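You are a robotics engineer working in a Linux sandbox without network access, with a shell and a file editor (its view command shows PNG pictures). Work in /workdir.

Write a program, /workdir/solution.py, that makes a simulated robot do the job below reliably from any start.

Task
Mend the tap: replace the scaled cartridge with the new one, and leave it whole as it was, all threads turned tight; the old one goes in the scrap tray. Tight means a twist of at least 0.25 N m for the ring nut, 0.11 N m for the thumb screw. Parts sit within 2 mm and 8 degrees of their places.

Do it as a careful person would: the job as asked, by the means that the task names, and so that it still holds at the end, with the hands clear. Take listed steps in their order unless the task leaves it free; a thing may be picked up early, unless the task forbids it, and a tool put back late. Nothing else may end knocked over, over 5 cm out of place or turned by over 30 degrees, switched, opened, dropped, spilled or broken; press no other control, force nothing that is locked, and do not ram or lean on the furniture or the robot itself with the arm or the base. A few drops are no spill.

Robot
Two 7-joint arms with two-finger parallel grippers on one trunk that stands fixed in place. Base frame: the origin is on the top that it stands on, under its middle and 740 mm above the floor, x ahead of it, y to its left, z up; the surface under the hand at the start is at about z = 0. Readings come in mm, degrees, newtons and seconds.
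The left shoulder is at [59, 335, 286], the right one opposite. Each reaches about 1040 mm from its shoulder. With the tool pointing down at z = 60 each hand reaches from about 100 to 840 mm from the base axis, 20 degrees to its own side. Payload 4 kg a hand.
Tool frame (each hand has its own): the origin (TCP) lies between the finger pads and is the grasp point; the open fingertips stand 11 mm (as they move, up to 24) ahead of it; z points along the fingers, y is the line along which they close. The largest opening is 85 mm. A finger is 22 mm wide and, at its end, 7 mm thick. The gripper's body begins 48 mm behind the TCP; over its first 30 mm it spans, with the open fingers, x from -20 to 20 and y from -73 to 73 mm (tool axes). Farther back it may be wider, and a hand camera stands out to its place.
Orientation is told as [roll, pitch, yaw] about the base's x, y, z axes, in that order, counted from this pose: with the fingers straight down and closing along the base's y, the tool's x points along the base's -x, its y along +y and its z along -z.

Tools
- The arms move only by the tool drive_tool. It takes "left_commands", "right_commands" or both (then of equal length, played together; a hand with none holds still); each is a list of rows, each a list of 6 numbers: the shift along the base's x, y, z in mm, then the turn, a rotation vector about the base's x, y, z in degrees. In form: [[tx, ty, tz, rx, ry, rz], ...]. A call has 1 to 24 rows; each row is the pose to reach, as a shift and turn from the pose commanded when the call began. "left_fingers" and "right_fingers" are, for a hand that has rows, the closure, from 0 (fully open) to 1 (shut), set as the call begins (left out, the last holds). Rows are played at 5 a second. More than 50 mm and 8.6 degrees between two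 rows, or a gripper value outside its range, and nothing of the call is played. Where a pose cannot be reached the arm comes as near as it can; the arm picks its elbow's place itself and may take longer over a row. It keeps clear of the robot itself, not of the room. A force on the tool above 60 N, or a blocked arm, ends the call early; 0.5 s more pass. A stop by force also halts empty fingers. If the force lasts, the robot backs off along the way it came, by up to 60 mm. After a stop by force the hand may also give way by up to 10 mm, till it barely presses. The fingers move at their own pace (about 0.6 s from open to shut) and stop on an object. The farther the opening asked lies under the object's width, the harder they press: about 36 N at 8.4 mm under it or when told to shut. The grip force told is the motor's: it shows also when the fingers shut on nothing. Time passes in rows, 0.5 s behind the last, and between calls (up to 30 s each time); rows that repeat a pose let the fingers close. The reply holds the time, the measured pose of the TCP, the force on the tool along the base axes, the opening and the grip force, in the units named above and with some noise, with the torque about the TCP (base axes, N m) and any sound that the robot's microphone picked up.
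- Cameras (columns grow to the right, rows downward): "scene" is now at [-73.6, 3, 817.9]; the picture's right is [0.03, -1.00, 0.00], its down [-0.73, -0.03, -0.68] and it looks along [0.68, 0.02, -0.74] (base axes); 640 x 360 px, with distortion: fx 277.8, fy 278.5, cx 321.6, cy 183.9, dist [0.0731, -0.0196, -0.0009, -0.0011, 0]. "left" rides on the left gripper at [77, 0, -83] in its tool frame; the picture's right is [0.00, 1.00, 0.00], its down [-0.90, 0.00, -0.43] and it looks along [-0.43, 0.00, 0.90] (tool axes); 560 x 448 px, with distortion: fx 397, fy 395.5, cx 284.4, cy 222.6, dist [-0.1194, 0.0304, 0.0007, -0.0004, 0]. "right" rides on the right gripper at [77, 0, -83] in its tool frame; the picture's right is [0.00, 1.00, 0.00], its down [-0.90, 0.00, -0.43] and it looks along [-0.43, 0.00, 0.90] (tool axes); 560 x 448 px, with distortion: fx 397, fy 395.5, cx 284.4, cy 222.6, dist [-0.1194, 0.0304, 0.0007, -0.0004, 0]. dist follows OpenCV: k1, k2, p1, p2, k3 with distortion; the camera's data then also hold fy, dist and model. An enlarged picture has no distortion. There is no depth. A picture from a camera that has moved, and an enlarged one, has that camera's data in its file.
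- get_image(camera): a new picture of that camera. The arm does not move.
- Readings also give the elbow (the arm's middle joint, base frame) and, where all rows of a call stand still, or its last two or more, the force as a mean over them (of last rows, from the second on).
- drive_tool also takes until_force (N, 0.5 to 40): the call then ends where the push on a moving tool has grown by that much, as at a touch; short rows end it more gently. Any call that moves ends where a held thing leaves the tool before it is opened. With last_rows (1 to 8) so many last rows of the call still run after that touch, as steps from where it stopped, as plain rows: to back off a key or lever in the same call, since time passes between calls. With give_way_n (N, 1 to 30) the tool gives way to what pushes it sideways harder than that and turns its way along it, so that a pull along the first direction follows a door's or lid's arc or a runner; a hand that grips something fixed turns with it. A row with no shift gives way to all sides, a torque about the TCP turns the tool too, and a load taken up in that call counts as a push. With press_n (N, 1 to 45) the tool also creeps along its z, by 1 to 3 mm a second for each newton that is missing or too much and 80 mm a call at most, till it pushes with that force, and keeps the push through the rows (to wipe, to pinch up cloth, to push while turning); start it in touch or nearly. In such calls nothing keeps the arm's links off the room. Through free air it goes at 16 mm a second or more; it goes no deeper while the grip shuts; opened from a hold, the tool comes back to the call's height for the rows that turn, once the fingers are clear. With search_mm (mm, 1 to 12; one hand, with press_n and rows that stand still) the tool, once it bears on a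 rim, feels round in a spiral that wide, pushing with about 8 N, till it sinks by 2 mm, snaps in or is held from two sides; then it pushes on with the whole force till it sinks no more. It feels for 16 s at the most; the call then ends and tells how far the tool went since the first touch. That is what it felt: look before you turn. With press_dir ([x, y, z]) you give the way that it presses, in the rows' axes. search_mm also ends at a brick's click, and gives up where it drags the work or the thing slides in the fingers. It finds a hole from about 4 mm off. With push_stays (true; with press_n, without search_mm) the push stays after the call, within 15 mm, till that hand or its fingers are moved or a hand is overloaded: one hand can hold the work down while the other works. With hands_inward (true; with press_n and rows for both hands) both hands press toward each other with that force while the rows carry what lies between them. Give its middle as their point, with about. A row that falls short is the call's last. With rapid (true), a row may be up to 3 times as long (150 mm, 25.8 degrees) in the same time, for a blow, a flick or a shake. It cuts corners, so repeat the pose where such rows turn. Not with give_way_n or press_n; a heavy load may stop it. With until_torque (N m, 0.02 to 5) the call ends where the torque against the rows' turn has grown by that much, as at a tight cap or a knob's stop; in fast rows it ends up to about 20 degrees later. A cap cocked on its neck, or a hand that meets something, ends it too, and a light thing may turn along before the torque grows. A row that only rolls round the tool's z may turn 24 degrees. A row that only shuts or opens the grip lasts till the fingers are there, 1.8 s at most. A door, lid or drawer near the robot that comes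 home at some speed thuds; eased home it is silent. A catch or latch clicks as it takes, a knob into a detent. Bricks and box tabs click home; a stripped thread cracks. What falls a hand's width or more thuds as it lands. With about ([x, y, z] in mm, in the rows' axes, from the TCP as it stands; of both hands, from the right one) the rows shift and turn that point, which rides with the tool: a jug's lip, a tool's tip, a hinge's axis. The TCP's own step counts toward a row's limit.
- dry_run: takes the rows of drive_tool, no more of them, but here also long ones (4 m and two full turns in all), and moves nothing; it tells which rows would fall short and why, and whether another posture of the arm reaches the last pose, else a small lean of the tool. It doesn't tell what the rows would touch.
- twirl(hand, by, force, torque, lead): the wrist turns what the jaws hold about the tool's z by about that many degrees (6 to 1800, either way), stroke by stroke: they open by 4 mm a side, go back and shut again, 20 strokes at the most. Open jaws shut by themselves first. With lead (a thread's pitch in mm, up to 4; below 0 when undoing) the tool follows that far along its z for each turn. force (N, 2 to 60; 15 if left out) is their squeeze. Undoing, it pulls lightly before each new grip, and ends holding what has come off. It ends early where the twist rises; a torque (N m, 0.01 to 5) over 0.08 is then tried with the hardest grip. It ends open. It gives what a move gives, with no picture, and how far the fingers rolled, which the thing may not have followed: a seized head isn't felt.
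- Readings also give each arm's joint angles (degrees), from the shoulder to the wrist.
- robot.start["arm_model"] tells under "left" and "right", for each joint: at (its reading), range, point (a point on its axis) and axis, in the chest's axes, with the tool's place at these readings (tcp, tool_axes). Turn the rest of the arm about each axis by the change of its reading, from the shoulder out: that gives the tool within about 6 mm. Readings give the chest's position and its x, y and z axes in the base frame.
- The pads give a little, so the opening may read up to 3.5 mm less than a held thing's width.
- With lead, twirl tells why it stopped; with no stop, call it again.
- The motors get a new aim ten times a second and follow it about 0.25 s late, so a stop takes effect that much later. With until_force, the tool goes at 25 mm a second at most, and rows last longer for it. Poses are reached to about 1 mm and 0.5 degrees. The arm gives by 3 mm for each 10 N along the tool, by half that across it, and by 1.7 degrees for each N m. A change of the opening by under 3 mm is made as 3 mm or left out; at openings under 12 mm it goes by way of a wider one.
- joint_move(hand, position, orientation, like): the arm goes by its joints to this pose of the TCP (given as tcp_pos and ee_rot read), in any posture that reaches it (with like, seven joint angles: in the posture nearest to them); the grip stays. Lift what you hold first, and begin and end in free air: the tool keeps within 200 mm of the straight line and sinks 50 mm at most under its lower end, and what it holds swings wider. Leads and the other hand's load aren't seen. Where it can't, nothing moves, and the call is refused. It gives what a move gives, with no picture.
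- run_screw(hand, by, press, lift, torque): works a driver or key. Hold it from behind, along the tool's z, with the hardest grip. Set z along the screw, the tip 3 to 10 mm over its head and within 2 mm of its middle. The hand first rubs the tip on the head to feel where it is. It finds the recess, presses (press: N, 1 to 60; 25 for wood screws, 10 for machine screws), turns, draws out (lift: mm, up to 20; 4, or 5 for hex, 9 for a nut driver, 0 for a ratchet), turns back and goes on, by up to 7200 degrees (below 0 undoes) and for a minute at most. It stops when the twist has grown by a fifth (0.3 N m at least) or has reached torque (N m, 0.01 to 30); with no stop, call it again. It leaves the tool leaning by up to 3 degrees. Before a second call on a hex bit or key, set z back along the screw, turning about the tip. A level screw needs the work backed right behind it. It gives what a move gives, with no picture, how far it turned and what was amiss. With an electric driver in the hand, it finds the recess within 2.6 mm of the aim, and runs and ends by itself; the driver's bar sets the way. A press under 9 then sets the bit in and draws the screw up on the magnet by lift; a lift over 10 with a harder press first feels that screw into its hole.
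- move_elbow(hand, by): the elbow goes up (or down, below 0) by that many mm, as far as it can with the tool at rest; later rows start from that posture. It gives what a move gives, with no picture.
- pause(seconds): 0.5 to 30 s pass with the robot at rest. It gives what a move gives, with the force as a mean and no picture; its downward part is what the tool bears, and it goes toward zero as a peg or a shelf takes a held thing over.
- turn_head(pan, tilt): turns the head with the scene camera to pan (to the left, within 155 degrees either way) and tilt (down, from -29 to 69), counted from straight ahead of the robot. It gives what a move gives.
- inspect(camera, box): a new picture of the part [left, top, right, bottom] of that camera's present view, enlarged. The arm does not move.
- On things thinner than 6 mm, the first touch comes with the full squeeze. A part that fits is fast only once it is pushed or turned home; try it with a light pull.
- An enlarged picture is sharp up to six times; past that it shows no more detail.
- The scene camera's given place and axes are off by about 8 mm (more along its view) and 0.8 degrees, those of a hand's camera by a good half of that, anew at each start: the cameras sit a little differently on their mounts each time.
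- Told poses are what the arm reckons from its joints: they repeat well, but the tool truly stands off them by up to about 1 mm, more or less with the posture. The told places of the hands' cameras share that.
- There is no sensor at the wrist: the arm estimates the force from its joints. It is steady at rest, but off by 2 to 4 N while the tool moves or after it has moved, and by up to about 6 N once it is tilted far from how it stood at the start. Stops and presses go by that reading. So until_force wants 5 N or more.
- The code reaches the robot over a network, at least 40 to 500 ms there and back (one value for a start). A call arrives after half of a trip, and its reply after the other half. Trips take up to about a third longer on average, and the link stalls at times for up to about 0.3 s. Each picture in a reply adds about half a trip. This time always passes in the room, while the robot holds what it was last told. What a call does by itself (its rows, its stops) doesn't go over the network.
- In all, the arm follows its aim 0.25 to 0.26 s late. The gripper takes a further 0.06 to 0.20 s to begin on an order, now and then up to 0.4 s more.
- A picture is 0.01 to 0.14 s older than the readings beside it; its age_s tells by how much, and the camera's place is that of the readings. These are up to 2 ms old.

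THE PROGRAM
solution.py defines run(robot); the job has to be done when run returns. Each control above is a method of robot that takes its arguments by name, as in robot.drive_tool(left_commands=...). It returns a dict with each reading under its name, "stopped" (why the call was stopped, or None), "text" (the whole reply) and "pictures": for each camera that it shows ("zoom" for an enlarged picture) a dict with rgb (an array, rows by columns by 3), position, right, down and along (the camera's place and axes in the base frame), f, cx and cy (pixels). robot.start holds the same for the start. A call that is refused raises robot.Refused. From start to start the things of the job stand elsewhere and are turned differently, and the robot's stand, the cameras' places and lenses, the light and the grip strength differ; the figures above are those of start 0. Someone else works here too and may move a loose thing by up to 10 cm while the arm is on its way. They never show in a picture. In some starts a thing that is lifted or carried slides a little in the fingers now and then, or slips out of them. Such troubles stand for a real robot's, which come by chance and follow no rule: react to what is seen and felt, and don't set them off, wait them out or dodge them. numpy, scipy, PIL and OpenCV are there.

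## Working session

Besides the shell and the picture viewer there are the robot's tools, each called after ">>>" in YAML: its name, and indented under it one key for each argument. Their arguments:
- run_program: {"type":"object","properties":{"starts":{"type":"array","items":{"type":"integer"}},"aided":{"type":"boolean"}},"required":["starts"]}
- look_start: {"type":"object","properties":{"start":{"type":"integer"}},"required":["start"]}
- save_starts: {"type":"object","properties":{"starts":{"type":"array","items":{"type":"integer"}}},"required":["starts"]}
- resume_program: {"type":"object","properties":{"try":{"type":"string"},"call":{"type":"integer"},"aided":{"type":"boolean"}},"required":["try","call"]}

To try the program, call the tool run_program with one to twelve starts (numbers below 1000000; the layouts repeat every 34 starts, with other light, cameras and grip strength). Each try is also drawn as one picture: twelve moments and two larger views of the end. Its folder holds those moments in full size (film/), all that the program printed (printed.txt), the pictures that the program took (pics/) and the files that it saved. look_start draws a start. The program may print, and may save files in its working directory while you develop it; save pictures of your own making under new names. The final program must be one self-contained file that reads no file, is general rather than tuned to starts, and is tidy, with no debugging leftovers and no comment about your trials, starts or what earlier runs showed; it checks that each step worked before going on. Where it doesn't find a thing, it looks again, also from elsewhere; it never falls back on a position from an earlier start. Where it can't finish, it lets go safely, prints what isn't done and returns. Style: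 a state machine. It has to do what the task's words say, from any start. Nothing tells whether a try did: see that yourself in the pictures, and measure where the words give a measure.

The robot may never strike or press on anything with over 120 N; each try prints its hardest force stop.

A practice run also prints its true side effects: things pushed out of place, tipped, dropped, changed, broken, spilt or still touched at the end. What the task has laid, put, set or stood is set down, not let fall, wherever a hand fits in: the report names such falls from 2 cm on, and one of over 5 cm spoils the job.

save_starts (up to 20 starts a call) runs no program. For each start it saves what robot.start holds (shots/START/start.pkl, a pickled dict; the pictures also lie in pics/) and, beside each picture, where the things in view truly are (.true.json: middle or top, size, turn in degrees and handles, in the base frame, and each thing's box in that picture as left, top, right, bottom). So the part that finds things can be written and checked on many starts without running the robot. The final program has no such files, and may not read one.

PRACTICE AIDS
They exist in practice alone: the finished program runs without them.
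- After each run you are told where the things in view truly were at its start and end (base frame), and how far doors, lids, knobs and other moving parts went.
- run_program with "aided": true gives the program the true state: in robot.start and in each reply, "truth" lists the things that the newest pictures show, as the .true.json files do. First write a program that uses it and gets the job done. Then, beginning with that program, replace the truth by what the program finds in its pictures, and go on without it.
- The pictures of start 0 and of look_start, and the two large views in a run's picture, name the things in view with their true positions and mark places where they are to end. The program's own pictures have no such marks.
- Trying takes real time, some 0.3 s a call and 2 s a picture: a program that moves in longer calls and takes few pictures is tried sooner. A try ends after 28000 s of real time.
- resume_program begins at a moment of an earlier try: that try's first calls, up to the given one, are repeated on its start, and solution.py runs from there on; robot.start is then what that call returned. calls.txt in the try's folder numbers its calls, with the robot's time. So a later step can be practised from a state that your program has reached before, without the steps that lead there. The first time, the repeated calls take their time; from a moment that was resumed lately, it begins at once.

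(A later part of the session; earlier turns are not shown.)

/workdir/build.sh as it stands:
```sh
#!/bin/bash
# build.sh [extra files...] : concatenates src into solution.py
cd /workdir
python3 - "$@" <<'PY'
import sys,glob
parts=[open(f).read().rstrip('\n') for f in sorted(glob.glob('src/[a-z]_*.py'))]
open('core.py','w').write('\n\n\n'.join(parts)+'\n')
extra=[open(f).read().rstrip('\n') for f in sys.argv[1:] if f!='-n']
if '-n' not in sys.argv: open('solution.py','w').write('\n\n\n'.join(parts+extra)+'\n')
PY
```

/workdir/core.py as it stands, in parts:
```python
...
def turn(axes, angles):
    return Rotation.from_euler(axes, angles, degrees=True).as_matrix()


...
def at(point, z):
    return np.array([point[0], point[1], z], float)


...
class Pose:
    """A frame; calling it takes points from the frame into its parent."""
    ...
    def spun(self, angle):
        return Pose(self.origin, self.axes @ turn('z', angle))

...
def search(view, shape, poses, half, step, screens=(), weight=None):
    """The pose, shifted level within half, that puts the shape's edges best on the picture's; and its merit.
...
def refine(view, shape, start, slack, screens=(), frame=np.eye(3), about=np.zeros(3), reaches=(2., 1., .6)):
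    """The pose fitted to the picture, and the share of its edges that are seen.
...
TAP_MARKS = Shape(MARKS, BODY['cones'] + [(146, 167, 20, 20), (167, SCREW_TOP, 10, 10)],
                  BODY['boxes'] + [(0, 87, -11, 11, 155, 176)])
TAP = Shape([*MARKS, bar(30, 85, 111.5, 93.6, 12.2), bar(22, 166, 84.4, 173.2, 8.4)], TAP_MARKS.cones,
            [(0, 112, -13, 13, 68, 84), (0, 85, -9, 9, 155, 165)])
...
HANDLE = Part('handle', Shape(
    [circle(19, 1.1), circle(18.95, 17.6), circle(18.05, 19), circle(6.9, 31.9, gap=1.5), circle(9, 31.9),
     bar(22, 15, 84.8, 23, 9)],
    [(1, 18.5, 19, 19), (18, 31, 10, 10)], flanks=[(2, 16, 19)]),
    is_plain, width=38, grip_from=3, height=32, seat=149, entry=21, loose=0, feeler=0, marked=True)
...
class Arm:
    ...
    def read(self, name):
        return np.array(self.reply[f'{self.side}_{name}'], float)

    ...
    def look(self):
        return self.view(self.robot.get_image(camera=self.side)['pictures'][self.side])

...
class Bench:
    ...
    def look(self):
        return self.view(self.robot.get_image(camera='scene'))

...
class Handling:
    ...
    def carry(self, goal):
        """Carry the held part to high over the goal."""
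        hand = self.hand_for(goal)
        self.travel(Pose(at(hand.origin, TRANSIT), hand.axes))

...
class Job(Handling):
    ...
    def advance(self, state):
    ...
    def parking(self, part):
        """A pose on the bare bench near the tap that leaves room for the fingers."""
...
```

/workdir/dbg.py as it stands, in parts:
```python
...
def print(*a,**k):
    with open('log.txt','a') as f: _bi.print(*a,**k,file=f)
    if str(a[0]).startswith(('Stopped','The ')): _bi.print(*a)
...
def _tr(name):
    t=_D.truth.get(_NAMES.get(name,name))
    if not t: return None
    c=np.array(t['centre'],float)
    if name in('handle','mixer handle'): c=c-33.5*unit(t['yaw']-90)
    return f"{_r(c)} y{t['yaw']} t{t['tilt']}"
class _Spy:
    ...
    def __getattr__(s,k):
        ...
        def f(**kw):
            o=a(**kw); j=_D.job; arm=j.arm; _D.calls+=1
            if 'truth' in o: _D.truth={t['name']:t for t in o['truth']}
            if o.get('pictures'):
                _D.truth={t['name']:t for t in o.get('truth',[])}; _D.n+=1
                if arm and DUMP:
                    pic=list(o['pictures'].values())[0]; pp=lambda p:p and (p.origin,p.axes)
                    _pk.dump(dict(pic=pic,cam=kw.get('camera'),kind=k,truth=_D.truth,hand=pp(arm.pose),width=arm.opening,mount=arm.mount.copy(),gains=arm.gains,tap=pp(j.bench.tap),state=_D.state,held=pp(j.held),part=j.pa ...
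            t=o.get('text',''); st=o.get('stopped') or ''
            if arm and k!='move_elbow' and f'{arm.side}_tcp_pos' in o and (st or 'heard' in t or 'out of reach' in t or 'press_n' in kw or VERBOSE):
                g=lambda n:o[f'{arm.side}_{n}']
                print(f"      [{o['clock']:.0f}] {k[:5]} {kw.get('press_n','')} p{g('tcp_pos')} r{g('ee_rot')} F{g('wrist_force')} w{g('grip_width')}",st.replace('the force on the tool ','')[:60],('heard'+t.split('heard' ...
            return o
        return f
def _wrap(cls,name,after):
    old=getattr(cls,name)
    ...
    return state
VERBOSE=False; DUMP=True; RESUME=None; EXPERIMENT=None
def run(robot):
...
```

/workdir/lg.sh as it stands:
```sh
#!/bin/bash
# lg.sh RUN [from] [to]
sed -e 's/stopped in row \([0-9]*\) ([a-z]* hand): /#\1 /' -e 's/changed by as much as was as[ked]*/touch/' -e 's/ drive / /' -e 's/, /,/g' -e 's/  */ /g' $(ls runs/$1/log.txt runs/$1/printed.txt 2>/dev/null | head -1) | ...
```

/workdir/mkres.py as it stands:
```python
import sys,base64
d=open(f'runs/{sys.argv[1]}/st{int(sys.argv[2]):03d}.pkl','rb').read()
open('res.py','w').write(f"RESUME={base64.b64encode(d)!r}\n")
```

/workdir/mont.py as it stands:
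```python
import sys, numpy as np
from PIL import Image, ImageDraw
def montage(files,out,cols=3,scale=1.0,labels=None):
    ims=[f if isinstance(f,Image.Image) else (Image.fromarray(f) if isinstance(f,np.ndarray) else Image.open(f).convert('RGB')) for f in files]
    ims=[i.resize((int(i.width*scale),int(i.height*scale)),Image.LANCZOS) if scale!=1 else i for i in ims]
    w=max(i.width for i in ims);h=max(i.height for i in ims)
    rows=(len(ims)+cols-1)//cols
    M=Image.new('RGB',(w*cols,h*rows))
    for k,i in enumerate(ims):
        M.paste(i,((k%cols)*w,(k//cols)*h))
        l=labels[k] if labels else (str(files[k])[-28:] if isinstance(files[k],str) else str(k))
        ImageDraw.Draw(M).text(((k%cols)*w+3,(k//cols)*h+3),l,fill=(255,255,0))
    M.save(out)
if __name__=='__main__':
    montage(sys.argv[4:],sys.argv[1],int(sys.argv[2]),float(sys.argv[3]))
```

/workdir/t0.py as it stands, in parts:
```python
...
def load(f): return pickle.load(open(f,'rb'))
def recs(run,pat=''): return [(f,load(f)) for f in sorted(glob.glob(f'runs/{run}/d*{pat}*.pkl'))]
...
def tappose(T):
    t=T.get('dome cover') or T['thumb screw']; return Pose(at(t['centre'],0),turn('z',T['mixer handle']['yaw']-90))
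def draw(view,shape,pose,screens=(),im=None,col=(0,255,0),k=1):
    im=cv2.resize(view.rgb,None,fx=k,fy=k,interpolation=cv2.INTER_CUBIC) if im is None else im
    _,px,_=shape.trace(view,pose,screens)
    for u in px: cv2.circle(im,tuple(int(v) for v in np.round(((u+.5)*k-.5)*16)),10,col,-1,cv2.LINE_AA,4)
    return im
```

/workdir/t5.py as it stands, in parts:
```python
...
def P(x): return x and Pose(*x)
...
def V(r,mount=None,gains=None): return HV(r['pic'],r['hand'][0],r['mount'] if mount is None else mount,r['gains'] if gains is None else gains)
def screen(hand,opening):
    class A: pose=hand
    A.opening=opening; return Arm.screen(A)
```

```bash
cd /workdir; cat > tr.py <<'EOF'
import sys,glob,pickle
run=sys.argv[1]; names=sys.argv[2].split(',')
last={}
for f in sorted(glob.glob(f'runs/{run}/d*.pkl')):
    d=pickle.load(open(f,'rb'))
    out=[]
    for n,t in d['truth'].items():
        if any(k in n for k in names) and 'centre' in t:
            v=(tuple(t['centre']),t.get('yaw'),t.get('tilt'))
            if last.get(n)!=v: out.append(f"{n}:{list(map(int,v[0]))} y{v[1]} t{v[2]}")
            last[n]=v
    if out: print(f[-8:-4],d['state'],'| hand',d['hand'][0].round().tolist(),'|',' ; '.join(out))
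EOF
python3 tr.py 025_start8 screw,handle; echo; python3 tr.py 025_start9 screw,handle,new,holder;  echo; python3 tr.py 025_start33 screw,handle
```

```text
d001 calibrate | hand [604.0, 21.0, 275.0] | mixer handle:[600, -3, 162] y0.0 t0 ; thumb screw:[600, 30, 169] y0.0 t0
d012 park the handle | hand [661.0, -150.0, 236.0] | mixer handle:[644, -179, 220] y-30.0 t4 ; thumb screw:[412, -217, 10] y81.0 t90
d014 park the handle | hand [660.0, -150.0, 73.0] | mixer handle:[645, -178, 13] y-29.0 t0

d001 calibrate | hand [577.0, 37.0, 275.0] | new cartridge:[458, 87, 36] y-100.0 t0 ; mixer handle:[600, -3, 162] y0.0 t0 ; thumb screw:[600, 30, 169] y0.0 t0 ; cartridge holder:[385, 0, 9] y0.0 t0
d013 fetch the handle | hand [629.0, 13.0, 236.0] | new cartridge:[439, 112, 6] y-116.0 t0 ; mixer handle:[452, 78, 9] y-52.0 t176 ; thumb screw:[485, 193, 12] y37.0 t180 ; cartridge holder:[367, -13, 9] y7.0 t0
d014 fetch the handle | hand [543.0, 104.0, 236.0] | new cartridge:[444, 116, 7] y-116.0 t0
d015 fetch the handle | hand [690.0, -115.0, 236.0] | new cartridge:[450, 120, 6] y-117.0 t0
d016 fetch the handle | hand [513.0, 144.0, 236.0] | new cartridge:[462, 123, 7] y-117.0 t0
d017 fetch the handle | hand [560.0, 98.0, 236.0] | new cartridge:[471, 126, 5] y-117.0 t0
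d018 fetch the handle | hand [551.0, 113.0, 236.0] | new cartridge:[475, 126, 5] y-117.0 t0 ; mixer handle:[453, 78, 9] y-53.0 t176
d019 fetch the handle | hand [447.0, 80.0, 236.0] | new cartridge:[480, 126, 6] y-117.0 t0 ; mixer handle:[454, 77, 9] y-55.0 t176
d020 fetch the handle | hand [424.0, 56.0, 71.0] | new cartridge:[484, 126, 5] y-117.0 t0 ; mixer handle:[454, 76, 9] y-56.0 t176
d021 fetch the handle | hand [450.0, 81.0, 236.0] | new cartridge:[487, 125, 5] y-117.0 t0 ; mixer handle:[455, 75, 9] y-58.0 t176
d022 fetch the handle | hand [450.0, 81.0, 236.0] | new cartridge:[488, 125, 5] y-117.0 t0
d023 fetch the handle | hand [424.0, 56.0, 71.0] | new cartridge:[491, 125, 5] y-117.0 t0 ; mixer handle:[456, 73, 9] y-62.0 t176
d024 fetch the handle | hand [425.0, 56.0, 26.0] | new cartridge:[494, 125, 5] y-118.0 t0
d025 park the handle | hand [584.0, -163.0, 236.0] | new cartridge:[501, 124, 6] y-118.0 t0 ; mixer handle:[616, -148, 220] y-63.0 t176
d026 park the handle | hand [465.0, -119.0, 236.0] | new cartridge:[503, 124, 5] y-118.0 t0 ; mixer handle:[496, -104, 220] y-63.0 t176
d027 park the handle | hand [690.0, -224.0, 236.0] | new cartridge:[507, 124, 5] y-118.0 t0 ; mixer handle:[721, -209, 220] y-63.0 t176
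d028 park the handle | hand [495.0, -239.0, 236.0] | new cartridge:[510, 123, 5] y-118.0 t0 ; mixer handle:[530, -242, 220] y-93.0 t176
d029 park the handle | hand [600.0, -300.0, 236.0] | new cartridge:[513, 123, 6] y-118.0 t0 ; mixer handle:[635, -303, 220] y-93.0 t176
d030 park the handle | hand [344.0, -120.0, 236.0] | new cartridge:[516, 123, 5] y-119.0 t0 ; mixer handle:[375, -104, 220] y-63.0 t176
d031 park the handle | hand [344.0, -119.0, 280.0] | new cartridge:[518, 123, 5] y-119.0 t0 ; mixer handle:[375, -104, 263] y-63.0 t176
d032 park the handle | hand [344.0, -119.0, 280.0] | new cartridge:[519, 123, 5] y-119.0 t0

d001 calibrate | hand [385.0, -245.0, 275.0] | mixer handle:[347, -250, 162] y-90.0 t0 ; thumb screw:[380, -250, 169] y-90.0 t0
d013 fetch the handle | hand [414.0, -240.0, 236.0] | mixer handle:[426, -505, 13] y48.0 t0 ; thumb screw:[-64, 327, -728] y20.0 t180
```

```bash
cd /workdir; ./lg.sh 025_start9 "take off the handle" | head -60; echo; ./lg.sh 025_start33 "take off the handle" | head -24
```

```text
== take off the handle c58 t172 j[18.0,61.0,-54.0,43.0,45.0,90.0,51.0]
 close True 38.0 36.6 [-89.7,0.3] ([-0.14,0.0,25.0],[179.7,0.2,180.0])
== park the handle c66 t189 j[30.0,54.0,-12.0,42.0,10.0,85.0,52.0]
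 [191] p[598.7,30.9,236.5] r[0.0,-0.2,-89.7] F[0.7,-0.7,-0.6] w14.1 #2 the held thing left the tool; 
== recover the handle c67 t191 j[30.0,53.0,-12.0,36.0,10.0,91.0,53.0]
 [204] 8 p[598.8,30.4,187.4] r[0.0,0.3,-89.7] F[-0.5,-0.1,1.8] w0.0 
 feel handle (21,) -16.7
== fetch the handle c73 t206 j[30.0,53.0,-12.0,40.0,10.0,87.0,52.0]
 locate handle [518.7,78.7,-0.8] y-90.0 t0.0 0.2
 sight None [0.05] true [478.4,98.6,9.0] y-52.0 t176
 locate handle [664.7,96.7,-0.8] y-90.0 t0.0 0.12
 locate handle [535.7,123.3,-0.8] y-90.0 t0.0 0.19
 sight None [0.15] true [478.4,98.6,9.0] y-52.0 t176
 locate handle [421.7,55.3,-0.8] y-90.0 t0.0 0.18
 sight [424.3,56.2,-0.8] y36.5 t0.0 [0.47] true [481.4,96.2,9.0] y-55.0 t176
 sight None [0.43] true [481.8,94.7,9.0] y-56.0 t176
== fetch the handle c106 t277 j[42.0,45.0,-9.0,86.0,8.0,49.0,-17.0]
 locate handle [426.3,56.2,-0.8] y36.5 t0.0 0.39
 sight [424.6,56.1,-0.8] y33.8 t0.0 [0.45] true [483.4,92.8,9.0] y-58.0 t176
 sight [424.6,56.3,-0.8] y31.9 t0.0 [0.46] true [485.6,88.7,9.0] y-62.0 t176
 sight [424.0,56.0,-0.8] y31.8 t0.0 [0.51] true [485.6,88.7,9.0] y-62.0 t176
 close True 38.0 37.2 [-148.0,0.1] ([-0.85,0.0,26.3],[-0.2,0.2,180.0])
== park the handle c119 t301 j[42.0,45.0,-8.0,86.0,7.0,49.0,-20.0]
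 NOT BARE [583.7,-164.8,-0.8]
== park the handle c123 t308 j[14.0,36.0,-7.0,69.0,4.0,75.0,10.0]
 NOT BARE [463.7,-119.8,-0.8]
== park the handle c126 t313 j[21.0,24.0,-9.0,90.0,4.0,66.0,-0.0]
 NOT BARE [688.7,-224.8,-0.8]
== park the handle c129 t318 j[8.0,50.0,-5.0,41.0,4.0,88.0,19.0]
 NOT BARE [493.7,-239.8,-0.8]
== park the handle c132 t323 j[12.0,22.0,-0.0,93.0,0.0,65.0,-12.0]
 NOT BARE [598.7,-299.8,-0.8]
Stopped: 6 attempts to park the handle failed. Not done: park the handle; take off the dome cover; park the dome cover; unscrew the ring nut; take off the ring nut; park the ring nut; take o
 NOT BARE [343.7,-119.8,-0.8]
END {'new cartridge': '[519.0,123.0,5.0] y-119.0 t0','mixer handle': '[404.8,-88.8,263.0] y-63.0 t176','dome cover': '[600.0,30.0,131.0] y0.0 t0','thumb screw': '[485.0,193.0,12.0] y37.0 t18

== take off the handle c59 t153 j[-39.0,29.0,-73.0,115.0,32.0,60.0,34.0]
 close True 38.1 35.7 [-180.0,0.2] ([-0.15,0.0,25.7],[180.0,0.1,-180.0])
== park the handle c67 t171 j[14.0,11.0,1.0,116.0,-0.0,54.0,-13.0]
 [173] p[380.1,-249.5,236.8] r[0.1,0.0,-180.0] F[-0.8,1.0,0.8] w0.0 #2 the held thing left the tool; heard: thud
stopped 
== recover the handle c68 t173 j[15.0,8.0,1.0,112.0,0.0,60.0,-14.0]
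 [175] p[380.0,-249.5,236.6] r[0.1,-0.1,-180.0] F[-0.9,0.9,0.8] w62.4 heard: thud,thud, 
 [184] 8 p[380.8,-249.6,190.6] r[0.1,-0.1,-180.0] F[0.4,1.1,1.1] w0.0 
 feel handle (21,) -14.2
== fetch the handle c74 t185 j[14.0,9.0,1.0,115.0,-0.0,56.0,-13.0]
 locate handle [271.9,-265.5,-0.1] y180.0 t0.0 0.21
 sight None [0.08] true [401.1,-482.6,13.0] y48.0 t0
 locate handle [459.9,-285.5,-0.1] y180.0 t0.0 0.16
 sight None [0.2] true [401.1,-482.6,13.0] y48.0 t0
 locate handle [324.9,-275.0,-0.1] y180.0 t0.0 0.26
 sight None [0.01] true [401.1,-482.6,13.0] y48.0 t0
 locate handle [214.9,-83.0,-0.1] y180.0 t0.0 0.19
 sight None [0.09] true [401.1,-482.6,13.0] y48.0 t0
 locate handle [263.9,-273.5,-0.1] y180.0 t0.0 0.21
 sight None [0.16] true [401.1,-482.6,13.0] y48.0 t0
 locate handle [400.9,-480.1,-0.1] y180.0 t0.0 0.28
 sight [401.1,-482.5,-0.1] y-41.7 t0.0 [0.64] true [401.1,-482.6,13.0] y48.0 t0
 sight [400.9,-482.5,-0.1] y-40.9 t0.0 [0.66] true [401.1,-482.6,13.0] y48.0 t0
 [250] p[401.2,-482.4,48.2] r[-0.2,-0.2,-40.9] F[-1.0,1.5,1.9] w62.4 #6 touch 
```

```bash
cd /workdir; python3 - <<'EOF'
import re
s=open('dbg.py').read()
s=s.replace("""            return o
        return f
def _wrap""","""            if WATCH and 'truth' in o: print('          ',*(f"{n}:{_tr(n)}" for n in WATCH))
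            return o
        return f
def _wrap""").replace("VERBOSE=False;","VERBOSE=False; WATCH=();")
open('dbg.py','w').write(s)
EOF
cat > exp.py <<'EOF'
VERBOSE=True; WATCH=('handle','thumb screw')
def EXPERIMENT(j):
    j.arm.look()
    j.advance(None)
    j.carry(j.parking(HANDLE))
EOF
python3 mkres.py 025_start8 56; ./build.sh dbg.py res.py exp.py
```

```text
(no output)
```

>>> resume_program:
  try: "025_start8"
  call: 56
  aided: true

```text
start 8: the program ran to its end; ended at 174 s after 15 calls; force stops 0; side effects: mt lever is still touched; picture: runs/028_start8/film.png
truly, at the start (base frame, mm): new cartridge middle [492.0, -90.0, 36.0], turned -67.0 degrees; mixer handle middle [600.0, -3.0, 162.0], turned 0.0 degrees; dome cover middle [600.0, 30.0, 131.0], turned 0.0 degrees; thumb screw middle [600.0, 30.0, 169.0], turned 0.0 degrees; scrap top [890.0, 0.0, 4.0], turned 0.0 degrees; cartridge holder middle [385.0, 0.0, 9.0], turned 0.0 degrees; tap leaflet middle [565.0, 298.0, 133.0], turned 12.0 degrees
truly, at the end (base frame, mm): new cartridge middle [492.0, -90.0, 36.0], turned -67.0 degrees; mixer handle middle [644.0, -179.0, 220.0], turned -30.0 degrees; dome cover middle [600.0, 30.0, 131.0], turned 0.0 degrees; thumb screw middle [412.0, -217.0, 10.0], turned 81.0 degrees; scaled cartridge middle [600.0, 30.0, 129.0], turned 0.0 degrees; scrap top [890.0, 0.0, 4.0], turned 0.0 degrees; scrap tray middle [890.0, 0.0, 15.0], turned 0.0 degrees; cartridge holder middle [385.0, 0.0, 9.0], turned 0.0 degrees; tap leaflet middle [565.0, 298.0, 133.0], turned 12.0 degrees
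detours: []
```

```bash
cd /workdir; ./lg.sh $(ls runs | tail -1)
```

```text
 handle:[600.0,29.5,160.0] y0.0 t4 thumb screw:[439.0,-43.0,10.0] y-99.0 t90
== take off the handle c57 t151 j[19.0,61.0,-53.0,42.0,44.0,90.0,51.0]
 [153] p[600.3,29.9,235.6] r[0.1,0.4,-77.5] F[-0.5,0.8,-0.7] w44.4 
 handle:[600.0,29.5,160.0] y0.0 t4 thumb screw:[417.0,-183.0,10.0] y-99.0 t90
 handle:[600.0,29.5,160.0] y0.0 t4 thumb screw:[412.0,-217.0,10.0] y81.0 t90
 [156] p[600.8,29.2,236.0] r[0.0,0.0,-90.1] F[-0.7,0.0,0.2] w62.4 
 handle:[600.0,29.5,160.0] y0.0 t4 thumb screw:[412.0,-217.0,10.0] y81.0 t90
 [158] p[600.6,29.3,221.0] r[0.0,0.0,-90.1] F[-0.7,-0.4,0.9] w62.4 
 handle:[600.0,29.5,160.0] y0.0 t4 thumb screw:[412.0,-217.0,10.0] y81.0 t90
 [161] p[600.7,29.5,175.2] r[0.0,0.0,-90.1] F[0.9,1.3,-0.2] w62.4 
 handle:[600.0,29.5,160.0] y0.0 t4 thumb screw:[412.0,-217.0,10.0] y81.0 t90
 [162] p[600.6,29.5,175.3] r[0.0,0.0,-90.1] F[0.7,1.3,0.0] w38.1 
 handle:[600.0,29.5,160.0] y0.0 t4 thumb screw:[412.0,-217.0,10.0] y81.0 t90
 close True 38.1 34.3 [-90.1,0.0] ([0.01,0.0,25.8],[180.0,0.0,-180.0])
 [165] p[600.2,29.6,187.9] r[0.0,0.1,-90.1] F[-0.7,0.3,-1.1] w38.1 
 handle:[600.0,29.5,172.0] y0.0 t4 thumb screw:[412.0,-217.0,10.0] y81.0 t90
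 [166] p[600.0,29.2,202.8] r[0.0,0.0,-90.0] F[0.0,-1.4,-2.0] w38.1 
 handle:[600.0,29.5,187.0] y0.0 t4 thumb screw:[412.0,-217.0,10.0] y81.0 t90
 [168] p[600.5,30.0,236.6] r[0.0,0.1,-90.0] F[0.6,0.8,-0.4] w38.1 
 handle:[600.0,30.5,221.0] y0.0 t4 thumb screw:[412.0,-217.0,10.0] y81.0 t90
 [170] p[660.9,-150.8,235.4] r[0.1,-0.3,-120.1] F[-0.8,-0.7,-1.3] w38.1 
 handle:[660.8,-150.0,220.0] y-30.0 t4 thumb screw:[412.0,-217.0,10.0] y81.0 t90
 [172] p[660.5,-149.8,235.6] r[0.1,-0.2,-120.0] F[-1.1,-0.7,-1.2] w38.1 
 handle:[660.8,-150.0,220.0] y-30.0 t4 thumb screw:[412.0,-217.0,10.0] y81.0 t90
 [173] pause p[660.5,-149.8,235.6] r[0.1,-0.2,-120.0] F[-1.0,-0.7,-1.1] w38.1 
 handle:[660.8,-150.0,220.0] y-30.0 t4 thumb screw:[412.0,-217.0,10.0] y81.0 t90
 handle:[660.8,-150.0,220.0] y-30.0 t4 thumb screw:[412.0,-217.0,10.0] y81.0 t90
 handle:[660.8,-150.0,220.0] y-30.0 t4 thumb screw:[412.0,-217.0,10.0] y81.0 t90
END {'new cartridge': '[492.0,-90.0,36.0] y-67.0 t0','mixer handle': '[660.8,-150.0,220.0] y-30.0 t4','dome cover': '[600.0,30.0,131.0] y0.0 t0','thumb screw': '[412.0,-217.0,10.0] y81.0 t90
```

```bash
cd /workdir; ./lg.sh 025_start8 "unscrew the thumb" "take off the handle"; sed -n 48,58p runs/025_start8/calls.txt; ls runs/025_start8/st*; for s in 20 29 6 4 27 21; do echo "--- $s"; grep -n -B2 -A2 "left the tool" runs/025_start$s/log.txt | cut -c1-200; done
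```

```text
== unscrew the thumb screw c26 t42 j[32.0,53.0,-6.0,41.0,5.0,86.0,54.0]
 [149] p[600.6,29.7,195.7] r[0.1,0.4,-77.5] F[-1.6,2.0,0.8] w20.1 #8 touch 
 [151] p[600.6,29.7,195.8] r[0.1,0.4,-77.5] F[1.0,1.0,0.5] w44.4 heard: thud 
48 126.1 s drive_tool
49 130.1 s drive_tool
50 133.7 s drive_tool
51 137.3 s drive_tool
52 140.9 s drive_tool
53 144.6 s drive_tool
54 146.5 s drive_tool
55 149.0 s drive_tool
56 150.9 s drive_tool
57 152.3 s drive_tool
58 154.8 s move_elbow
runs/025_start8/st001.pkl
runs/025_start8/st026.pkl
runs/025_start8/st056.pkl
runs/025_start8/st064.pkl
runs/025_start8/st074.pkl
runs/025_start8/st082.pkl
runs/025_start8/st092.pkl
runs/025_start8/st118.pkl
runs/025_start8/st126.pkl
runs/025_start8/st136.pkl
runs/025_start8/st144.pkl
runs/025_start8/st152.pkl
runs/025_start8/st160.pkl
runs/025_start8/st168.pkl
runs/025_start8/st176.pkl
--- 20
31-== take off the ring nut c125 t308 j[62.0, 27.0, 66.0, 123.0, -33.0, 50.0, -31.0]
32-    close True 43.5 30.1 [-189.9, 0.1] ([0.29, -0.0, 26.1], [-170.1, 0.1, -180.0])
33:      [324] drive  p[380.0, 249.7, 171.1] r[-0.1, 0.1, 170.0] F[1.5, -0.2, -4.5] w11.7 stopped in row 2 (left hand): the held thing left the tool;   
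34-== recover the ring nut c133 t324 j[41.0, 15.0, 33.0, 120.0, -11.0, 48.0, 8.0]
35-      [338] drive  p[380.0, 250.2, 166.2] r[-0.1, 0.1, 170.0] F[-0.5, 1.2, 1.6] w28.5 stopped in row 14 (left hand): changed by as much as was ask  
--
97-      [672] drive  p[380.5, 249.3, 171.1] r[-0.1, 0.1, 160.1] F[1.2, 0.5, 1.7] w25.5 stopped in row 10 (left hand): changed by as much as was ask  
98-      [675] drive 22 p[381.4, 249.5, 167.3] r[0.0, 0.2, 160.1] F[-3.2, 2.0, 22.0] w29.7  heard: snap 
99:      [677] drive 8 p[380.8, 247.7, 170.2] r[-0.2, 0.2, 159.8] F[1.3, -0.7, -1.2] w25.2 stopped in row 4 (left hand): the held thing left the tool;   
100-    feel dome cover (np.float64(7.564484045246644), 22) 0.5
101-    stem [380.6, 249.6, 148.7] y-179.0 t0.0 [0.89] true [381.0, 250.0, 129.0] y-89.0 t0
--- 29
66-    sight [470.6, -25.4, -0.1] y180.0 t0.0 [0.91] true [471.0, -25.0, 10.0] y76.0 t0
67-    close True 43.3 43.3 [-140.0, -0.1] ([0.01, 0.0, 25.3], [140.0, -0.1, 180.0])
68:      [457] drive  p[470.3, -25.1, 71.3] r[0.3, 0.2, -140.0] F[-0.4, 0.7, -0.5] w0.0 stopped in row 6 (right hand): the held thing left the tool;  
69-== recover the ring nut c204 t457 j[28.0, 43.0, -14.0, 91.0, 13.0, 47.0, -7.0]
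70-== fetch the ring nut c205 t459 j[28.0, 43.0, -14.0, 91.0, 13.0, 47.0, -7.0]
--
99-      [661] drive 22 p[382.4, -249.4, 169.8] r[-0.2, 0.3, -165.1] F[-0.8, 2.7, 13.1] w23.8  heard: snap 
100-      [663] drive 8 p[382.3, -249.3, 169.8] r[0.0, 0.2, -165.1] F[0.7, 2.1, 7.9] w23.0   
101:      [664] drive  p[378.1, -250.9, 178.5] r[0.1, -0.2, -164.6] F[-0.6, 1.0, 0.1] w26.1 stopped in row 2 (right hand): the held thing left the tool;  
102-    feel dome cover (np.float64(7.808220172405214), 22) -0.1
103-    stem [380.5, -249.7, 148.9] y177.8 t0.0 [0.9] true [380.0, -250.0, 129.0] y-92.0 t0
--- 6
40-== scrap the scaled cartridge c152 t388 j[42.0, 29.0, 5.0, 89.0, -4.0, 48.0, 4.0]
41-    tray False [784.8, -3.1, -0.4] y0.0 t0.0 true [790.0, 0.0, 4.0]
42:      [393] drive  p[744.4, -27.1, 235.2] r[0.0, 14.9, -159.5] F[-0.1, -0.8, -1.6] w0.0 stopped in row 7 (right hand): the held thing left the tool; heard: thud
43-stopped 
44-== recover the scaled cartridge c155 t393 j[26.0, 58.0, 10.0, 28.0, -8.0, 80.0, -1.0]
--- 4
--- 27
--- 21
```

```bash
cd /workdir; ./lg.sh 025_start21 "push home the dome" | head -60; echo; ./lg.sh 025_start15 | head
```

```text
== push home the dome cover c274 t617 j[37.0,43.0,-5.0,74.0,4.0,62.0,-7.0]
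 [624] p[499.6,29.8,171.0] r[-0.1,0.0,-145.1] F[2.2,-1.8,0.7] w24.8 #11 touch 
 [626] 22 p[499.4,29.6,169.2] r[0.0,0.4,-145.1] F[-4.6,-7.2,21.4] w25.6 heard: snap 
 [628] 8 p[499.4,29.7,169.5] r[-0.1,0.2,-145.1] F[-0.3,-3.4,7.8] w24.8 
 feel dome cover (np.float64(7.664594351394413),22) -0.1
 stem [500.6,30.0,148.6] y-90.1 t0.0 [0.88] true [501.0,30.0,129.0] y0.0 t0
== fetch the handle c284 t634 j[30.0,41.0,-18.0,67.0,12.0,74.0,42.0]
 locate handle [424.7,-134.9,-0.4] y-90.6 t0.0 0.47
 sight [424.4,-134.6,-0.4] y-90.7 t0.0 [0.64] true [424.6,-134.5,13.0] y-1.0 t0
 sight [424.9,-134.7,-0.4] y-90.7 t0.0 [0.59] true [424.6,-134.5,13.0] y-1.0 t0
 sight [424.6,-134.9,-0.4] y-90.4 t0.0 [0.72] true [424.6,-134.5,13.0] y-1.0 t0
 close True 37.9 32.7 [-90.6,0.0] ([-0.02,0.0,26.0],[-179.8,0.0,180.0])
== put on the handle c297 t655 j[18.0,34.0,-14.0,111.0,14.0,36.0,48.0]
 held [-0.18,0.13,25.74] [179.7,0.4,179.7] => [501.3,30.1,210.4] y-90.9 t0.4 [0.73,0.73] true [501.6,30.5,223.0] y-1.0 t1
 [666] p[500.7,30.1,178.3] r[0.1,0.1,-90.1] F[1.2,-0.8,-1.6] w37.7 #11 touch 
 [668] p[501.0,29.9,178.3] r[-0.3,0.4,-89.8] F[0.7,-0.3,0.8] w37.7 #4 touch 
 [674] 8 p[500.5,29.4,177.8] r[0.7,1.5,-90.7] F[1.2,0.1,1.6] w37.7 #6 it sank and bears again,or i 
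== put on the handle c306 t676 j[30.0,41.0,-17.0,69.0,11.0,71.0,44.0]
 held [0.49,0.04,17.41] [178.6,18.3,-179.9] => [500.4,30.4,218.6] y-91.4 t17.9 [0.23,0.68] true [500.9,36.3,241.0] y7.0 t18
 [685] p[500.7,24.0,178.5] r[0.0,18.2,-88.8] F[1.0,-2.1,-0.5] w37.7 #8 touch 
 [686] p[500.6,23.8,178.5] r[0.0,18.2,-88.8] F[1.3,-1.8,-1.0] w37.2 #4 touch 
 [692] 8 p[500.3,23.5,178.2] r[1.0,19.1,-88.7] F[2.4,-0.3,-1.1] w37.2 #6 it sank and bears again,or i 
== put on the handle c315 t694 j[14.0,37.0,-26.0,84.0,0.0,51.0,57.0]
 held [0.68,-0.06,17.21] [178.3,18.0,-179.7] => [500.2,29.7,219.6] y-90.1 t0.6 [0.56,0.59] true [500.6,29.9,230.0] y11.0 t3
 [704] p[500.7,23.9,178.7] r[-0.1,18.2,-88.6] F[0.3,-1.4,-1.8] w37.2 #6 touch 
 [706] p[500.6,23.9,178.7] r[0.0,18.2,-88.6] F[0.5,-1.1,-1.0] w37.2 #4 touch 
 [714] 8 p[500.1,23.2,178.3] r[1.0,19.2,-89.0] F[0.4,-0.2,-0.2] w37.2 #6 it sank and bears again,or i 
== put on the handle c325 t716 j[20.0,36.0,-17.0,84.0,-7.0,52.0,62.0]
 held [0.98,-0.02,17.03] [178.2,17.4,-179.7] => [500.6,30.3,220.2] y-90.1 t1.0 [0.54,0.53] true [501.0,29.8,229.0] y12.0 t5
 [725] p[500.9,23.7,178.7] r[-0.1,17.4,-88.8] F[0.0,-2.0,-1.5] w37.2 #7 touch 
 [726] p[500.9,23.7,178.7] r[-0.1,17.4,-88.8] F[0.5,-1.9,-1.6] w37.2 #4 touch 
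 [732] 8 p[500.4,23.2,178.7] r[0.8,18.4,-88.3] F[0.6,-0.7,-1.1] w37.2 #6 it sank and bears again,or i 
== put on the handle c334 t734 j[20.0,36.0,-18.0,84.0,-6.0,52.0,61.0]
 held [1.71,-0.1,16.39] [176.2,13.1,-179.0] => [500.2,30.3,221.0] y-92.2 t4.1 [0.52,0.58] true [501.0,29.8,229.0] y12.0 t4
 [743] p[501.0,25.1,179.1] r[0.1,13.3,-86.4] F[0.9,-1.0,-1.0] w37.2 #6 touch 
 [744] p[501.0,25.1,179.1] r[0.0,13.2,-86.5] F[1.7,-0.8,-0.9] w37.2 #3 touch 
 [750] 8 p[500.6,24.8,179.0] r[1.0,14.0,-86.5] F[2.2,-0.4,-1.8] w37.2 #6 it sank and bears again,or i 
== put on the handle c343 t752 j[23.0,37.0,-16.0,80.0,-1.0,57.0,58.0]
 held [1.32,-0.04,17.44] [176.8,12.2,-179.2] => [500.6,29.6,219.3] y-89.4 t1.4 [0.56,0.55] true [500.3,29.4,231.0] y15.0 t1
 [760] p[501.0,25.1,179.2] r[0.2,12.2,-87.3] F[2.1,-0.2,-1.6] w37.2 #7 touch 
 [762] p[501.1,25.1,179.2] r[-0.3,12.2,-87.5] F[0.9,-1.1,-1.4] w37.2 #3 touch 
 [768] 8 p[500.5,24.9,179.2] r[0.8,13.2,-87.6] F[1.6,-0.4,-2.3] w37.2 #6 it sank and bears again,or i 
Stopped: 6 attempts to put on the handle failed. Not done: put on the handle; tighten the thumb screw; check
 held [1.23,-0.09,17.79] [176.5,11.5,-179.2] => [409.4,-105.4,218.6] y-90.4 t0.6 [0.56,0.56] true [409.9,-105.5,231.0] y14.0 t1
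 [782] p[410.4,-109.3,24.5] r[0.0,11.6,-86.5] F[0.9,-0.4,-0.5] w37.2 #7 touch 
 [783] p[410.5,-109.4,24.5] r[0.0,11.6,-86.5] F[0.4,-0.8,0.4] w37.2 #3 touch 
END {'new cartridge': '[501.0,30.0,129.0] y0.0 t0','mixer handle': '[409.3,-104.6,275.0] y15.0 t0','ring nut': '[500.0,30.0,128.0] y176.0 t0','dome cover': '[500.0,30.0,131.0] y16.0 t0','thu

== survey c0 
== calibrate c1 t0 j[8.0,9.0,39.0,86.0,-6.0,87.0,-149.0]
 cal [384.0,-230.0,0.0] y180.0 t0.0 [0.0,0.0,0.0,0.0,0.0,0.0] [0.74,0.74,0.31,0.35,0.39,0.29,0.36] gains [1.0,1.0,1.0] tray None new None
== calibrate c19 t34 j[27.0,7.0,14.0,112.0,-2.0,61.0,-95.0]
 cal [384.0,-230.0,0.0] y180.0 t0.0 [0.0,0.0,0.0,0.0,0.0,0.0] [0.36,0.32,0.34,0.43,0.37,0.36,0.35] gains [1.0,1.0,1.0] tray None new None
== calibrate c34 t62 j[25.0,7.0,14.0,112.0,-2.0,60.0,-94.0]
 cal [384.0,-230.0,0.0] y180.0 t0.0 [0.0,0.0,0.0,0.0,0.0,0.0] [0.74,0.74,0.29,0.34,0.39,0.31,0.36] gains [1.0,1.0,1.0] tray None new None
== calibrate c50 t87 j[31.0,7.0,18.0,112.0,-2.0,61.0,-95.0]
 cal [384.0,-230.0,0.0] y180.0 t0.0 [0.0,0.0,0.0,0.0,0.0,0.0] [0.35,0.27,0.35,0.63,0.6,0.64,0.81,0.29] gains [1.0,1.0,1.0] tray None new None
== calibrate c68 t116 j[28.0,7.0,15.0,112.0,-2.0,61.0,-95.0]
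```

```bash
cd /workdir; for s in 4 7 20 27 29; do echo "--- $s"; ./lg.sh 025_start$s "push home the dome" | grep -E "stem|held|true|^ h| h " | cut -c1-190; grep -o " h [-0-9.]* [0-9]*" runs/025_start$s/log.txt | awk '{printf "%s/%s ",$2,$3}'; echo; done
```

```text
--- 4
 stem [600.7,28.9,148.5] y-89.1 t0.0 [0.9] true [601.0,30.0,129.0] y1.0 t0
 sight [524.9,-135.1,-0.5] y-90.8 t0.0 [0.61] true [525.6,-134.5,13.0] y-1.0 t0
 sight [525.5,-135.0,-0.5] y-90.9 t0.0 [0.66] true [525.6,-134.5,13.0] y-1.0 t0
 sight [525.2,-135.0,-0.5] y-90.7 t0.0 [0.77] true [525.6,-134.5,13.0] y-1.0 t0
 held [-0.17,0.04,25.57] [-179.9,0.6,179.8] => [600.7,29.0,209.9] y-89.0 t0.0 [0.76,0.76] true [600.4,29.5,223.0] y1.0 t0
 h 1.0 4 h -2.0 1 h 1.0 4 h -2.0 1 h 1.0 4 h 1.0 2 h 1.0 4 h 1.0 3 h 1.0 4 h 1.0 2 h 1.0 4 h 0.0 2 h 1.0 4 h 0.0 2 h 1.0 4 h 0.0 2 h 3.0 3 h 0.0 1 h 4.0 1 h 4.0 0 h 4.0 0 h 4.0 0 h 4.0 0 h 4
 sight [600.3,29.3,148.5] y-85.6 t0.0 [0.6] true [600.7,30.4,162.0] y4.0 t0
1.0/4 -2.0/1 1.0/4 -2.0/1 1.0/4 1.0/2 1.0/4 1.0/3 1.0/4 1.0/2 1.0/4 0.0/2 1.0/4 0.0/2 1.0/4 0.0/2 3.0/3 0.0/1 4.0/1 4.0/0 4.0/0 4.0/0 4.0/0 4.0/0 4.0/0 4.0/0 4.0/0 4.0/0 4.0/0 
--- 7
 stem [379.2,249.9,148.6] y179.4 t0.0 [0.9] true [380.0,250.0,129.0] y-91.0 t0
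 sight [274.1,99.9,-0.4] y179.6 t0.0 [0.71] true [274.5,100.0,13.0] y-90.0 t0
 sight [274.1,100.0,-0.4] y179.5 t0.0 [0.49] true [274.5,100.0,13.0] y-90.0 t0
 sight [274.4,100.1,-0.4] y179.7 t0.0 [0.6] true [274.5,100.0,13.0] y-90.0 t0
 held [0.48,0.05,24.7] [-179.7,0.1,179.6] => [379.7,249.7,210.9] y179.5 t0.0 [0.72,0.72] true [380.5,249.4,223.0] y-91.0 t0
 h -91.0 4 h -92.0 2 h -90.0 4 h -92.0 2 h -90.0 4 h -91.0 3 h -90.0 3 h -91.0 3 h -90.0 4 h -93.0 1 h -90.0 4 h -92.0 2 h -90.0 4 h -95.0 0 h -90.0 4 h -92.0 2 h -91.0 3 h -91.0 1 h -91.0 1
 sight [379.5,250.3,148.6] y179.2 t0.0 [0.68] true [379.5,250.4,162.0] y-91.0 t0
-91.0/4 -92.0/2 -90.0/4 -92.0/2 -90.0/4 -91.0/3 -90.0/3 -91.0/3 -90.0/4 -93.0/1 -90.0/4 -92.0/2 -90.0/4 -95.0/0 -90.0/4 -92.0/2 -91.0/3 -91.0/1 -91.0/1 -91.0/0 -91.0/0 -91.0/0 -91.0/0 -91.0/0 -91.0/0 -91.0/0 -91.0/0 -91.0/0 -91.0/0 
--- 20
 [677] 8 p[380.8,247.7,170.2] r[-0.2,0.2,159.8] F[1.3,-0.7,-1.2] w25.2 #4 the held thing left the tool; 
 stem [380.6,249.6,148.7] y-179.0 t0.0 [0.89] true [381.0,250.0,129.0] y-89.0 t0
 sight [275.3,99.7,-0.3] y178.9 t0.0 [0.7] true [275.5,99.4,13.0] y-91.0 t0
 sight [275.3,99.3,-0.3] y178.9 t0.0 [0.56] true [275.5,99.4,13.0] y-91.0 t0
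 sight [275.6,99.4,-0.3] y178.8 t0.0 [0.71] true [275.5,99.4,13.0] y-91.0 t0
 held [0.06,0.02,25.47] [179.9,0.9,-179.8] => [380.3,249.6,210.7] y-178.9 t0.7 [0.74,0.74] true [380.5,249.6,223.0] y-89.0 t0
 h -89.0 4 h -90.0 2 h -89.0 4 h -91.0 2 h -89.0 4 h -91.0 2 h -89.0 4 h -91.0 1 h -89.0 4 h -89.0 3 h -89.0 4 h -90.0 2 h -89.0 3 h -91.0 2 h -89.0 3 h -92.0 1 h -88.0 3 h -88.0 2 h -86.0 2
 sight [380.7,249.7,148.7] y-175.1 t0.0 [0.67] true [380.4,249.3,162.0] y-86.0 t0
-89.0/4 -90.0/2 -89.0/4 -91.0/2 -89.0/4 -91.0/2 -89.0/4 -91.0/1 -89.0/4 -89.0/3 -89.0/4 -90.0/2 -89.0/3 -91.0/2 -89.0/3 -92.0/1 -88.0/3 -88.0/2 -86.0/2 -86.0/0 -85.0/0 -86.0/0 -86.0/0 -86.0/0 -86.0/0 -86.0/0 -86.0/0 
--- 27
 stem [380.5,249.7,148.9] y179.9 t0.0 [0.88] true [381.0,250.0,129.0] y-90.0 t0
 sight [275.4,99.9,-0.1] y179.9 t0.0 [0.72] true [275.5,100.0,13.0] y-90.0 t0
 sight [275.6,100.0,-0.1] y179.8 t0.0 [0.48] true [275.5,100.0,13.0] y-90.0 t0
 sight [275.5,99.9,-0.1] y-180.0 t0.0 [0.66] true [275.5,100.0,13.0] y-90.0 t0
 held [-0.34,0.02,25.87] [-179.5,0.6,179.9] => [380.5,249.8,210.2] y-179.7 t0.7 [0.7,0.7] true [380.5,250.0,222.0] y-90.0 t0
 h -90.0 4 h -91.0 2 h -90.0 4 h -91.0 2 h -90.0 4 h -91.0 2 h -90.0 4 h -91.0 2 h -90.0 4 h -91.0 2 h -90.0 3 h -90.0 3 h -90.0 3 h -93.0 1 h -90.0 4 h -91.0 2 h -88.0 2 h -92.0 1 h -87.0 2
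 sight [380.4,250.4,148.9] y179.7 t0.0 [0.62] true [380.5,249.4,162.0] y-91.0 t0
-90.0/4 -91.0/2 -90.0/4 -91.0/2 -90.0/4 -91.0/2 -90.0/4 -91.0/2 -90.0/4 -91.0/2 -90.0/3 -90.0/3 -90.0/3 -93.0/1 -90.0/4 -91.0/2 -88.0/2 -92.0/1 -87.0/2 -91.0/0 -91.0/0 -91.0/0 -91.0/0 -91.0/0 -91.0/0 -91.0/0 -91.0/0 -91.0/0 -91.0/0 
--- 29
 [664] p[378.1,-250.9,178.5] r[0.1,-0.2,-164.6] F[-0.6,1.0,0.1] w26.1 #2 the held thing left the tool; 
 stem [380.5,-249.7,148.9] y177.8 t0.0 [0.9] true [380.0,-250.0,129.0] y-92.0 t0
 sight [261.1,-115.0,-0.1] y179.5 t0.0 [0.77] true [260.5,-115.0,13.0] y-90.0 t0
 sight [261.3,-115.0,-0.1] y179.7 t0.0 [0.65] true [260.5,-115.0,13.0] y-90.0 t0
 sight [261.0,-115.0,-0.1] y179.3 t0.0 [0.79] true [260.5,-115.0,13.0] y-90.0 t0
 held [0.02,0.06,25.9] [179.0,0.4,-180.0] => [381.4,-249.8,210.1] y177.4 t0.0 [0.77,0.77] true [381.5,-250.2,222.0] y-92.0 t0
 h -92.0 4 h -92.0 4 h -91.0 4 h -94.0 2 h -92.0 4 h -93.0 2 h -92.0 4 h -92.0 3 h -92.0 4 h -93.0 2 h -92.0 4 h -92.0 3 h -92.0 4 h -92.0 2 h -92.0 4 h -93.0 2 h -90.0 3 h -90.0 1 h -89.0 1
 sight [380.6,-249.5,148.9] y-178.9 t0.0 [0.66] true [380.5,-249.4,162.0] y-89.0 t0
-92.0/4 -92.0/4 -91.0/4 -94.0/2 -92.0/4 -93.0/2 -92.0/4 -92.0/3 -92.0/4 -93.0/2 -92.0/4 -92.0/3 -92.0/4 -92.0/2 -92.0/4 -93.0/2 -90.0/3 -90.0/1 -89.0/1 -89.0/0 -89.0/0 -89.0/0 -89.0/0 -89.0/0 -89.0/0 -89.0/0 -89.0/0 -89.0/0 -89.0/0 
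```

```bash
cd /workdir; cat t0.py t5.py; ls runs/025_start15 | head -50 | tr '\n' ' '
```

```text
from core import *
import pickle,glob,json
from mont import montage
def load(f): return pickle.load(open(f,'rb'))
def recs(run,pat=''): return [(f,load(f)) for f in sorted(glob.glob(f'runs/{run}/d*{pat}*.pkl'))]
def start(s):
    d=pickle.load(open(f'shots/{s}/start.pkl','rb')); T={}
    for f in glob.glob(f'shots/{s}/pics/*.true.json'):
        for t in json.load(open(f))['things']: T[t['name']]=t
    return d,T
def tappose(T):
    t=T.get('dome cover') or T['thumb screw']; return Pose(at(t['centre'],0),turn('z',T['mixer handle']['yaw']-90))
def draw(view,shape,pose,screens=(),im=None,col=(0,255,0),k=1):
    im=cv2.resize(view.rgb,None,fx=k,fy=k,interpolation=cv2.INTER_CUBIC) if im is None else im
    _,px,_=shape.trace(view,pose,screens)
    for u in px: cv2.circle(im,tuple(int(v) for v in np.round(((u+.5)*k-.5)*16)),10,col,-1,cv2.LINE_AA,4)
    return im
from t0 import *
import sys,time
np.set_printoptions(suppress=True,linewidth=200)
PARTS={p.name:p for p in (HANDLE,DOME,NUT,OLD,NEW)}
def P(x): return x and Pose(*x)
def HV(pic,pos,mount=np.zeros(6),gains=np.ones(3)):
    hand=Pose(pos,np.array([pic[n] for n in('right','down','along')]).T@CAMERA.axes.T)
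    return View(dict(pic,position=hand(CAMERA.origin)),hand,mount,gains)
def V(r,mount=None,gains=None): return HV(r['pic'],r['hand'][0],r['mount'] if mount is None else mount,r['gains'] if gains is None else gains)
def screen(hand,opening):
    class A: pose=hand
    A.opening=opening; return Arm.screen(A)
calls.txt d001.pkl d002.pkl d003.pkl d004.pkl d005.pkl d006.pkl d007.pkl d008.pkl d009.pkl d010.pkl d011.pkl d012.pkl d013.pkl d014.pkl d015.pkl d016.pkl d017.pkl d018.pkl d019.pkl d020.pkl d021.pkl d022.pkl d023.pkl d024.pkl d025.pkl d026.pkl d027.pkl d028.pkl d029.pkl d030.pkl d031.pkl d032.pkl d033.pkl d034.pkl d035.pkl d036.pkl d037.pkl d038.pkl d039.pkl d040.pkl d041.pkl d042.pkl d043.pkl d044.pkl d045.pkl d046.pkl d047.pkl d048.pkl film 
```

```bash
cd /workdir; cat mont.py; ./build.sh -n; cat > u1.py <<'EOF'
from t5 import *
R=recs('025_start15')
ims=[]
tap=P(R[0][1]['tap']); first=True
print(tappose(R[0][1]['truth']).origin,tappose(R[0][1]['truth']).yaw,tap.origin,tap.yaw)
for f,r in R[:8]:
    v=V(r)
    if r['kind']!='get_image': continue
    sc=[screen(v.hand,85)]
    half,turns=(8,(0,)) if not first else (45,range(-10,11,2))
    seen,m=search(v,TAP,[tap.spun(a) for a in turns],half,2 if half>8 else 1,sc)
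    s2,share=refine(v,TAP_MARKS,seen,[3,3,3,1,1,2],sc)
    print(f,seen.origin,seen.yaw,round(m,2),s2.origin.round(1),round(s2.yaw,1),round(s2.tilt,1),round(share,2))
    if share>.4: tap=Pose(at(s2.origin,0),turn('z',s2.yaw)); first=False
    ims.append(draw(v,TAP,s2,sc))
im=np.vstack([np.hstack(ims[:3]),np.hstack(ims[3:6])])
cv2.imwrite('o.png',im[:,:,::-1])
EOF
python3 u1.py
```

```text
import sys, numpy as np
from PIL import Image, ImageDraw
def montage(files,out,cols=3,scale=1.0,labels=None):
    ims=[f if isinstance(f,Image.Image) else (Image.fromarray(f) if isinstance(f,np.ndarray) else Image.open(f).convert('RGB')) for f in files]
    ims=[i.resize((int(i.width*scale),int(i.height*scale)),Image.LANCZOS) if scale!=1 else i for i in ims]
    w=max(i.width for i in ims);h=max(i.height for i in ims)
    rows=(len(ims)+cols-1)//cols
    M=Image.new('RGB',(w*cols,h*rows))
    for k,i in enumerate(ims):
        M.paste(i,((k%cols)*w,(k//cols)*h))
        l=labels[k] if labels else (str(files[k])[-28:] if isinstance(files[k],str) else str(k))
        ImageDraw.Draw(M).text(((k%cols)*w+3,(k//cols)*h+3),l,fill=(255,255,0))
    M.save(out)
if __name__=='__main__':
    montage(sys.argv[4:],sys.argv[1],int(sys.argv[2]),float(sys.argv[3]))
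[ 380. -250.    0.] -180.0 [ 384. -230.    0.] 180.0
runs/025_start15/d001.pkl [ 377. -247.    0.] 180.0 0.34 [ 378.3 -244.5   10.5] -179.9 1.1 0.74
runs/025_start15/d003.pkl [ 377.31474286 -239.51274613    0.        ] -179.94911064358305 0.27 [ 377.7 -239.5    1.4] -179.7 0.5 0.31
runs/025_start15/d004.pkl [ 378.31474286 -249.51274613    0.        ] -179.94911064358305 0.31 [ 378.1 -249.7    1. ] 180.0 0.4 0.35
runs/025_start15/d005.pkl [ 376.31474286 -252.51274613    0.        ] -179.94911064358305 0.17 [ 375.7 -253.4    1.1] -179.8 0.6 0.39
runs/025_start15/d006.pkl [ 376.31474286 -248.51274613    0.        ] -179.94911064358305 0.3 [ 376.7 -249.1    1.5] -179.8 0.5 0.29
runs/025_start15/d007.pkl [ 386.31474286 -242.51274613    0.        ] -179.94911064358305 0.26 [ 386.8 -243.5    3.9] -179.8 0.4 0.36
runs/025_start15/d008.pkl [ 377.31474286 -247.51274613    0.        ] -179.94911064358305 0.33 [ 378.6 -247.7    1.2] -179.9 0.4 0.36
```

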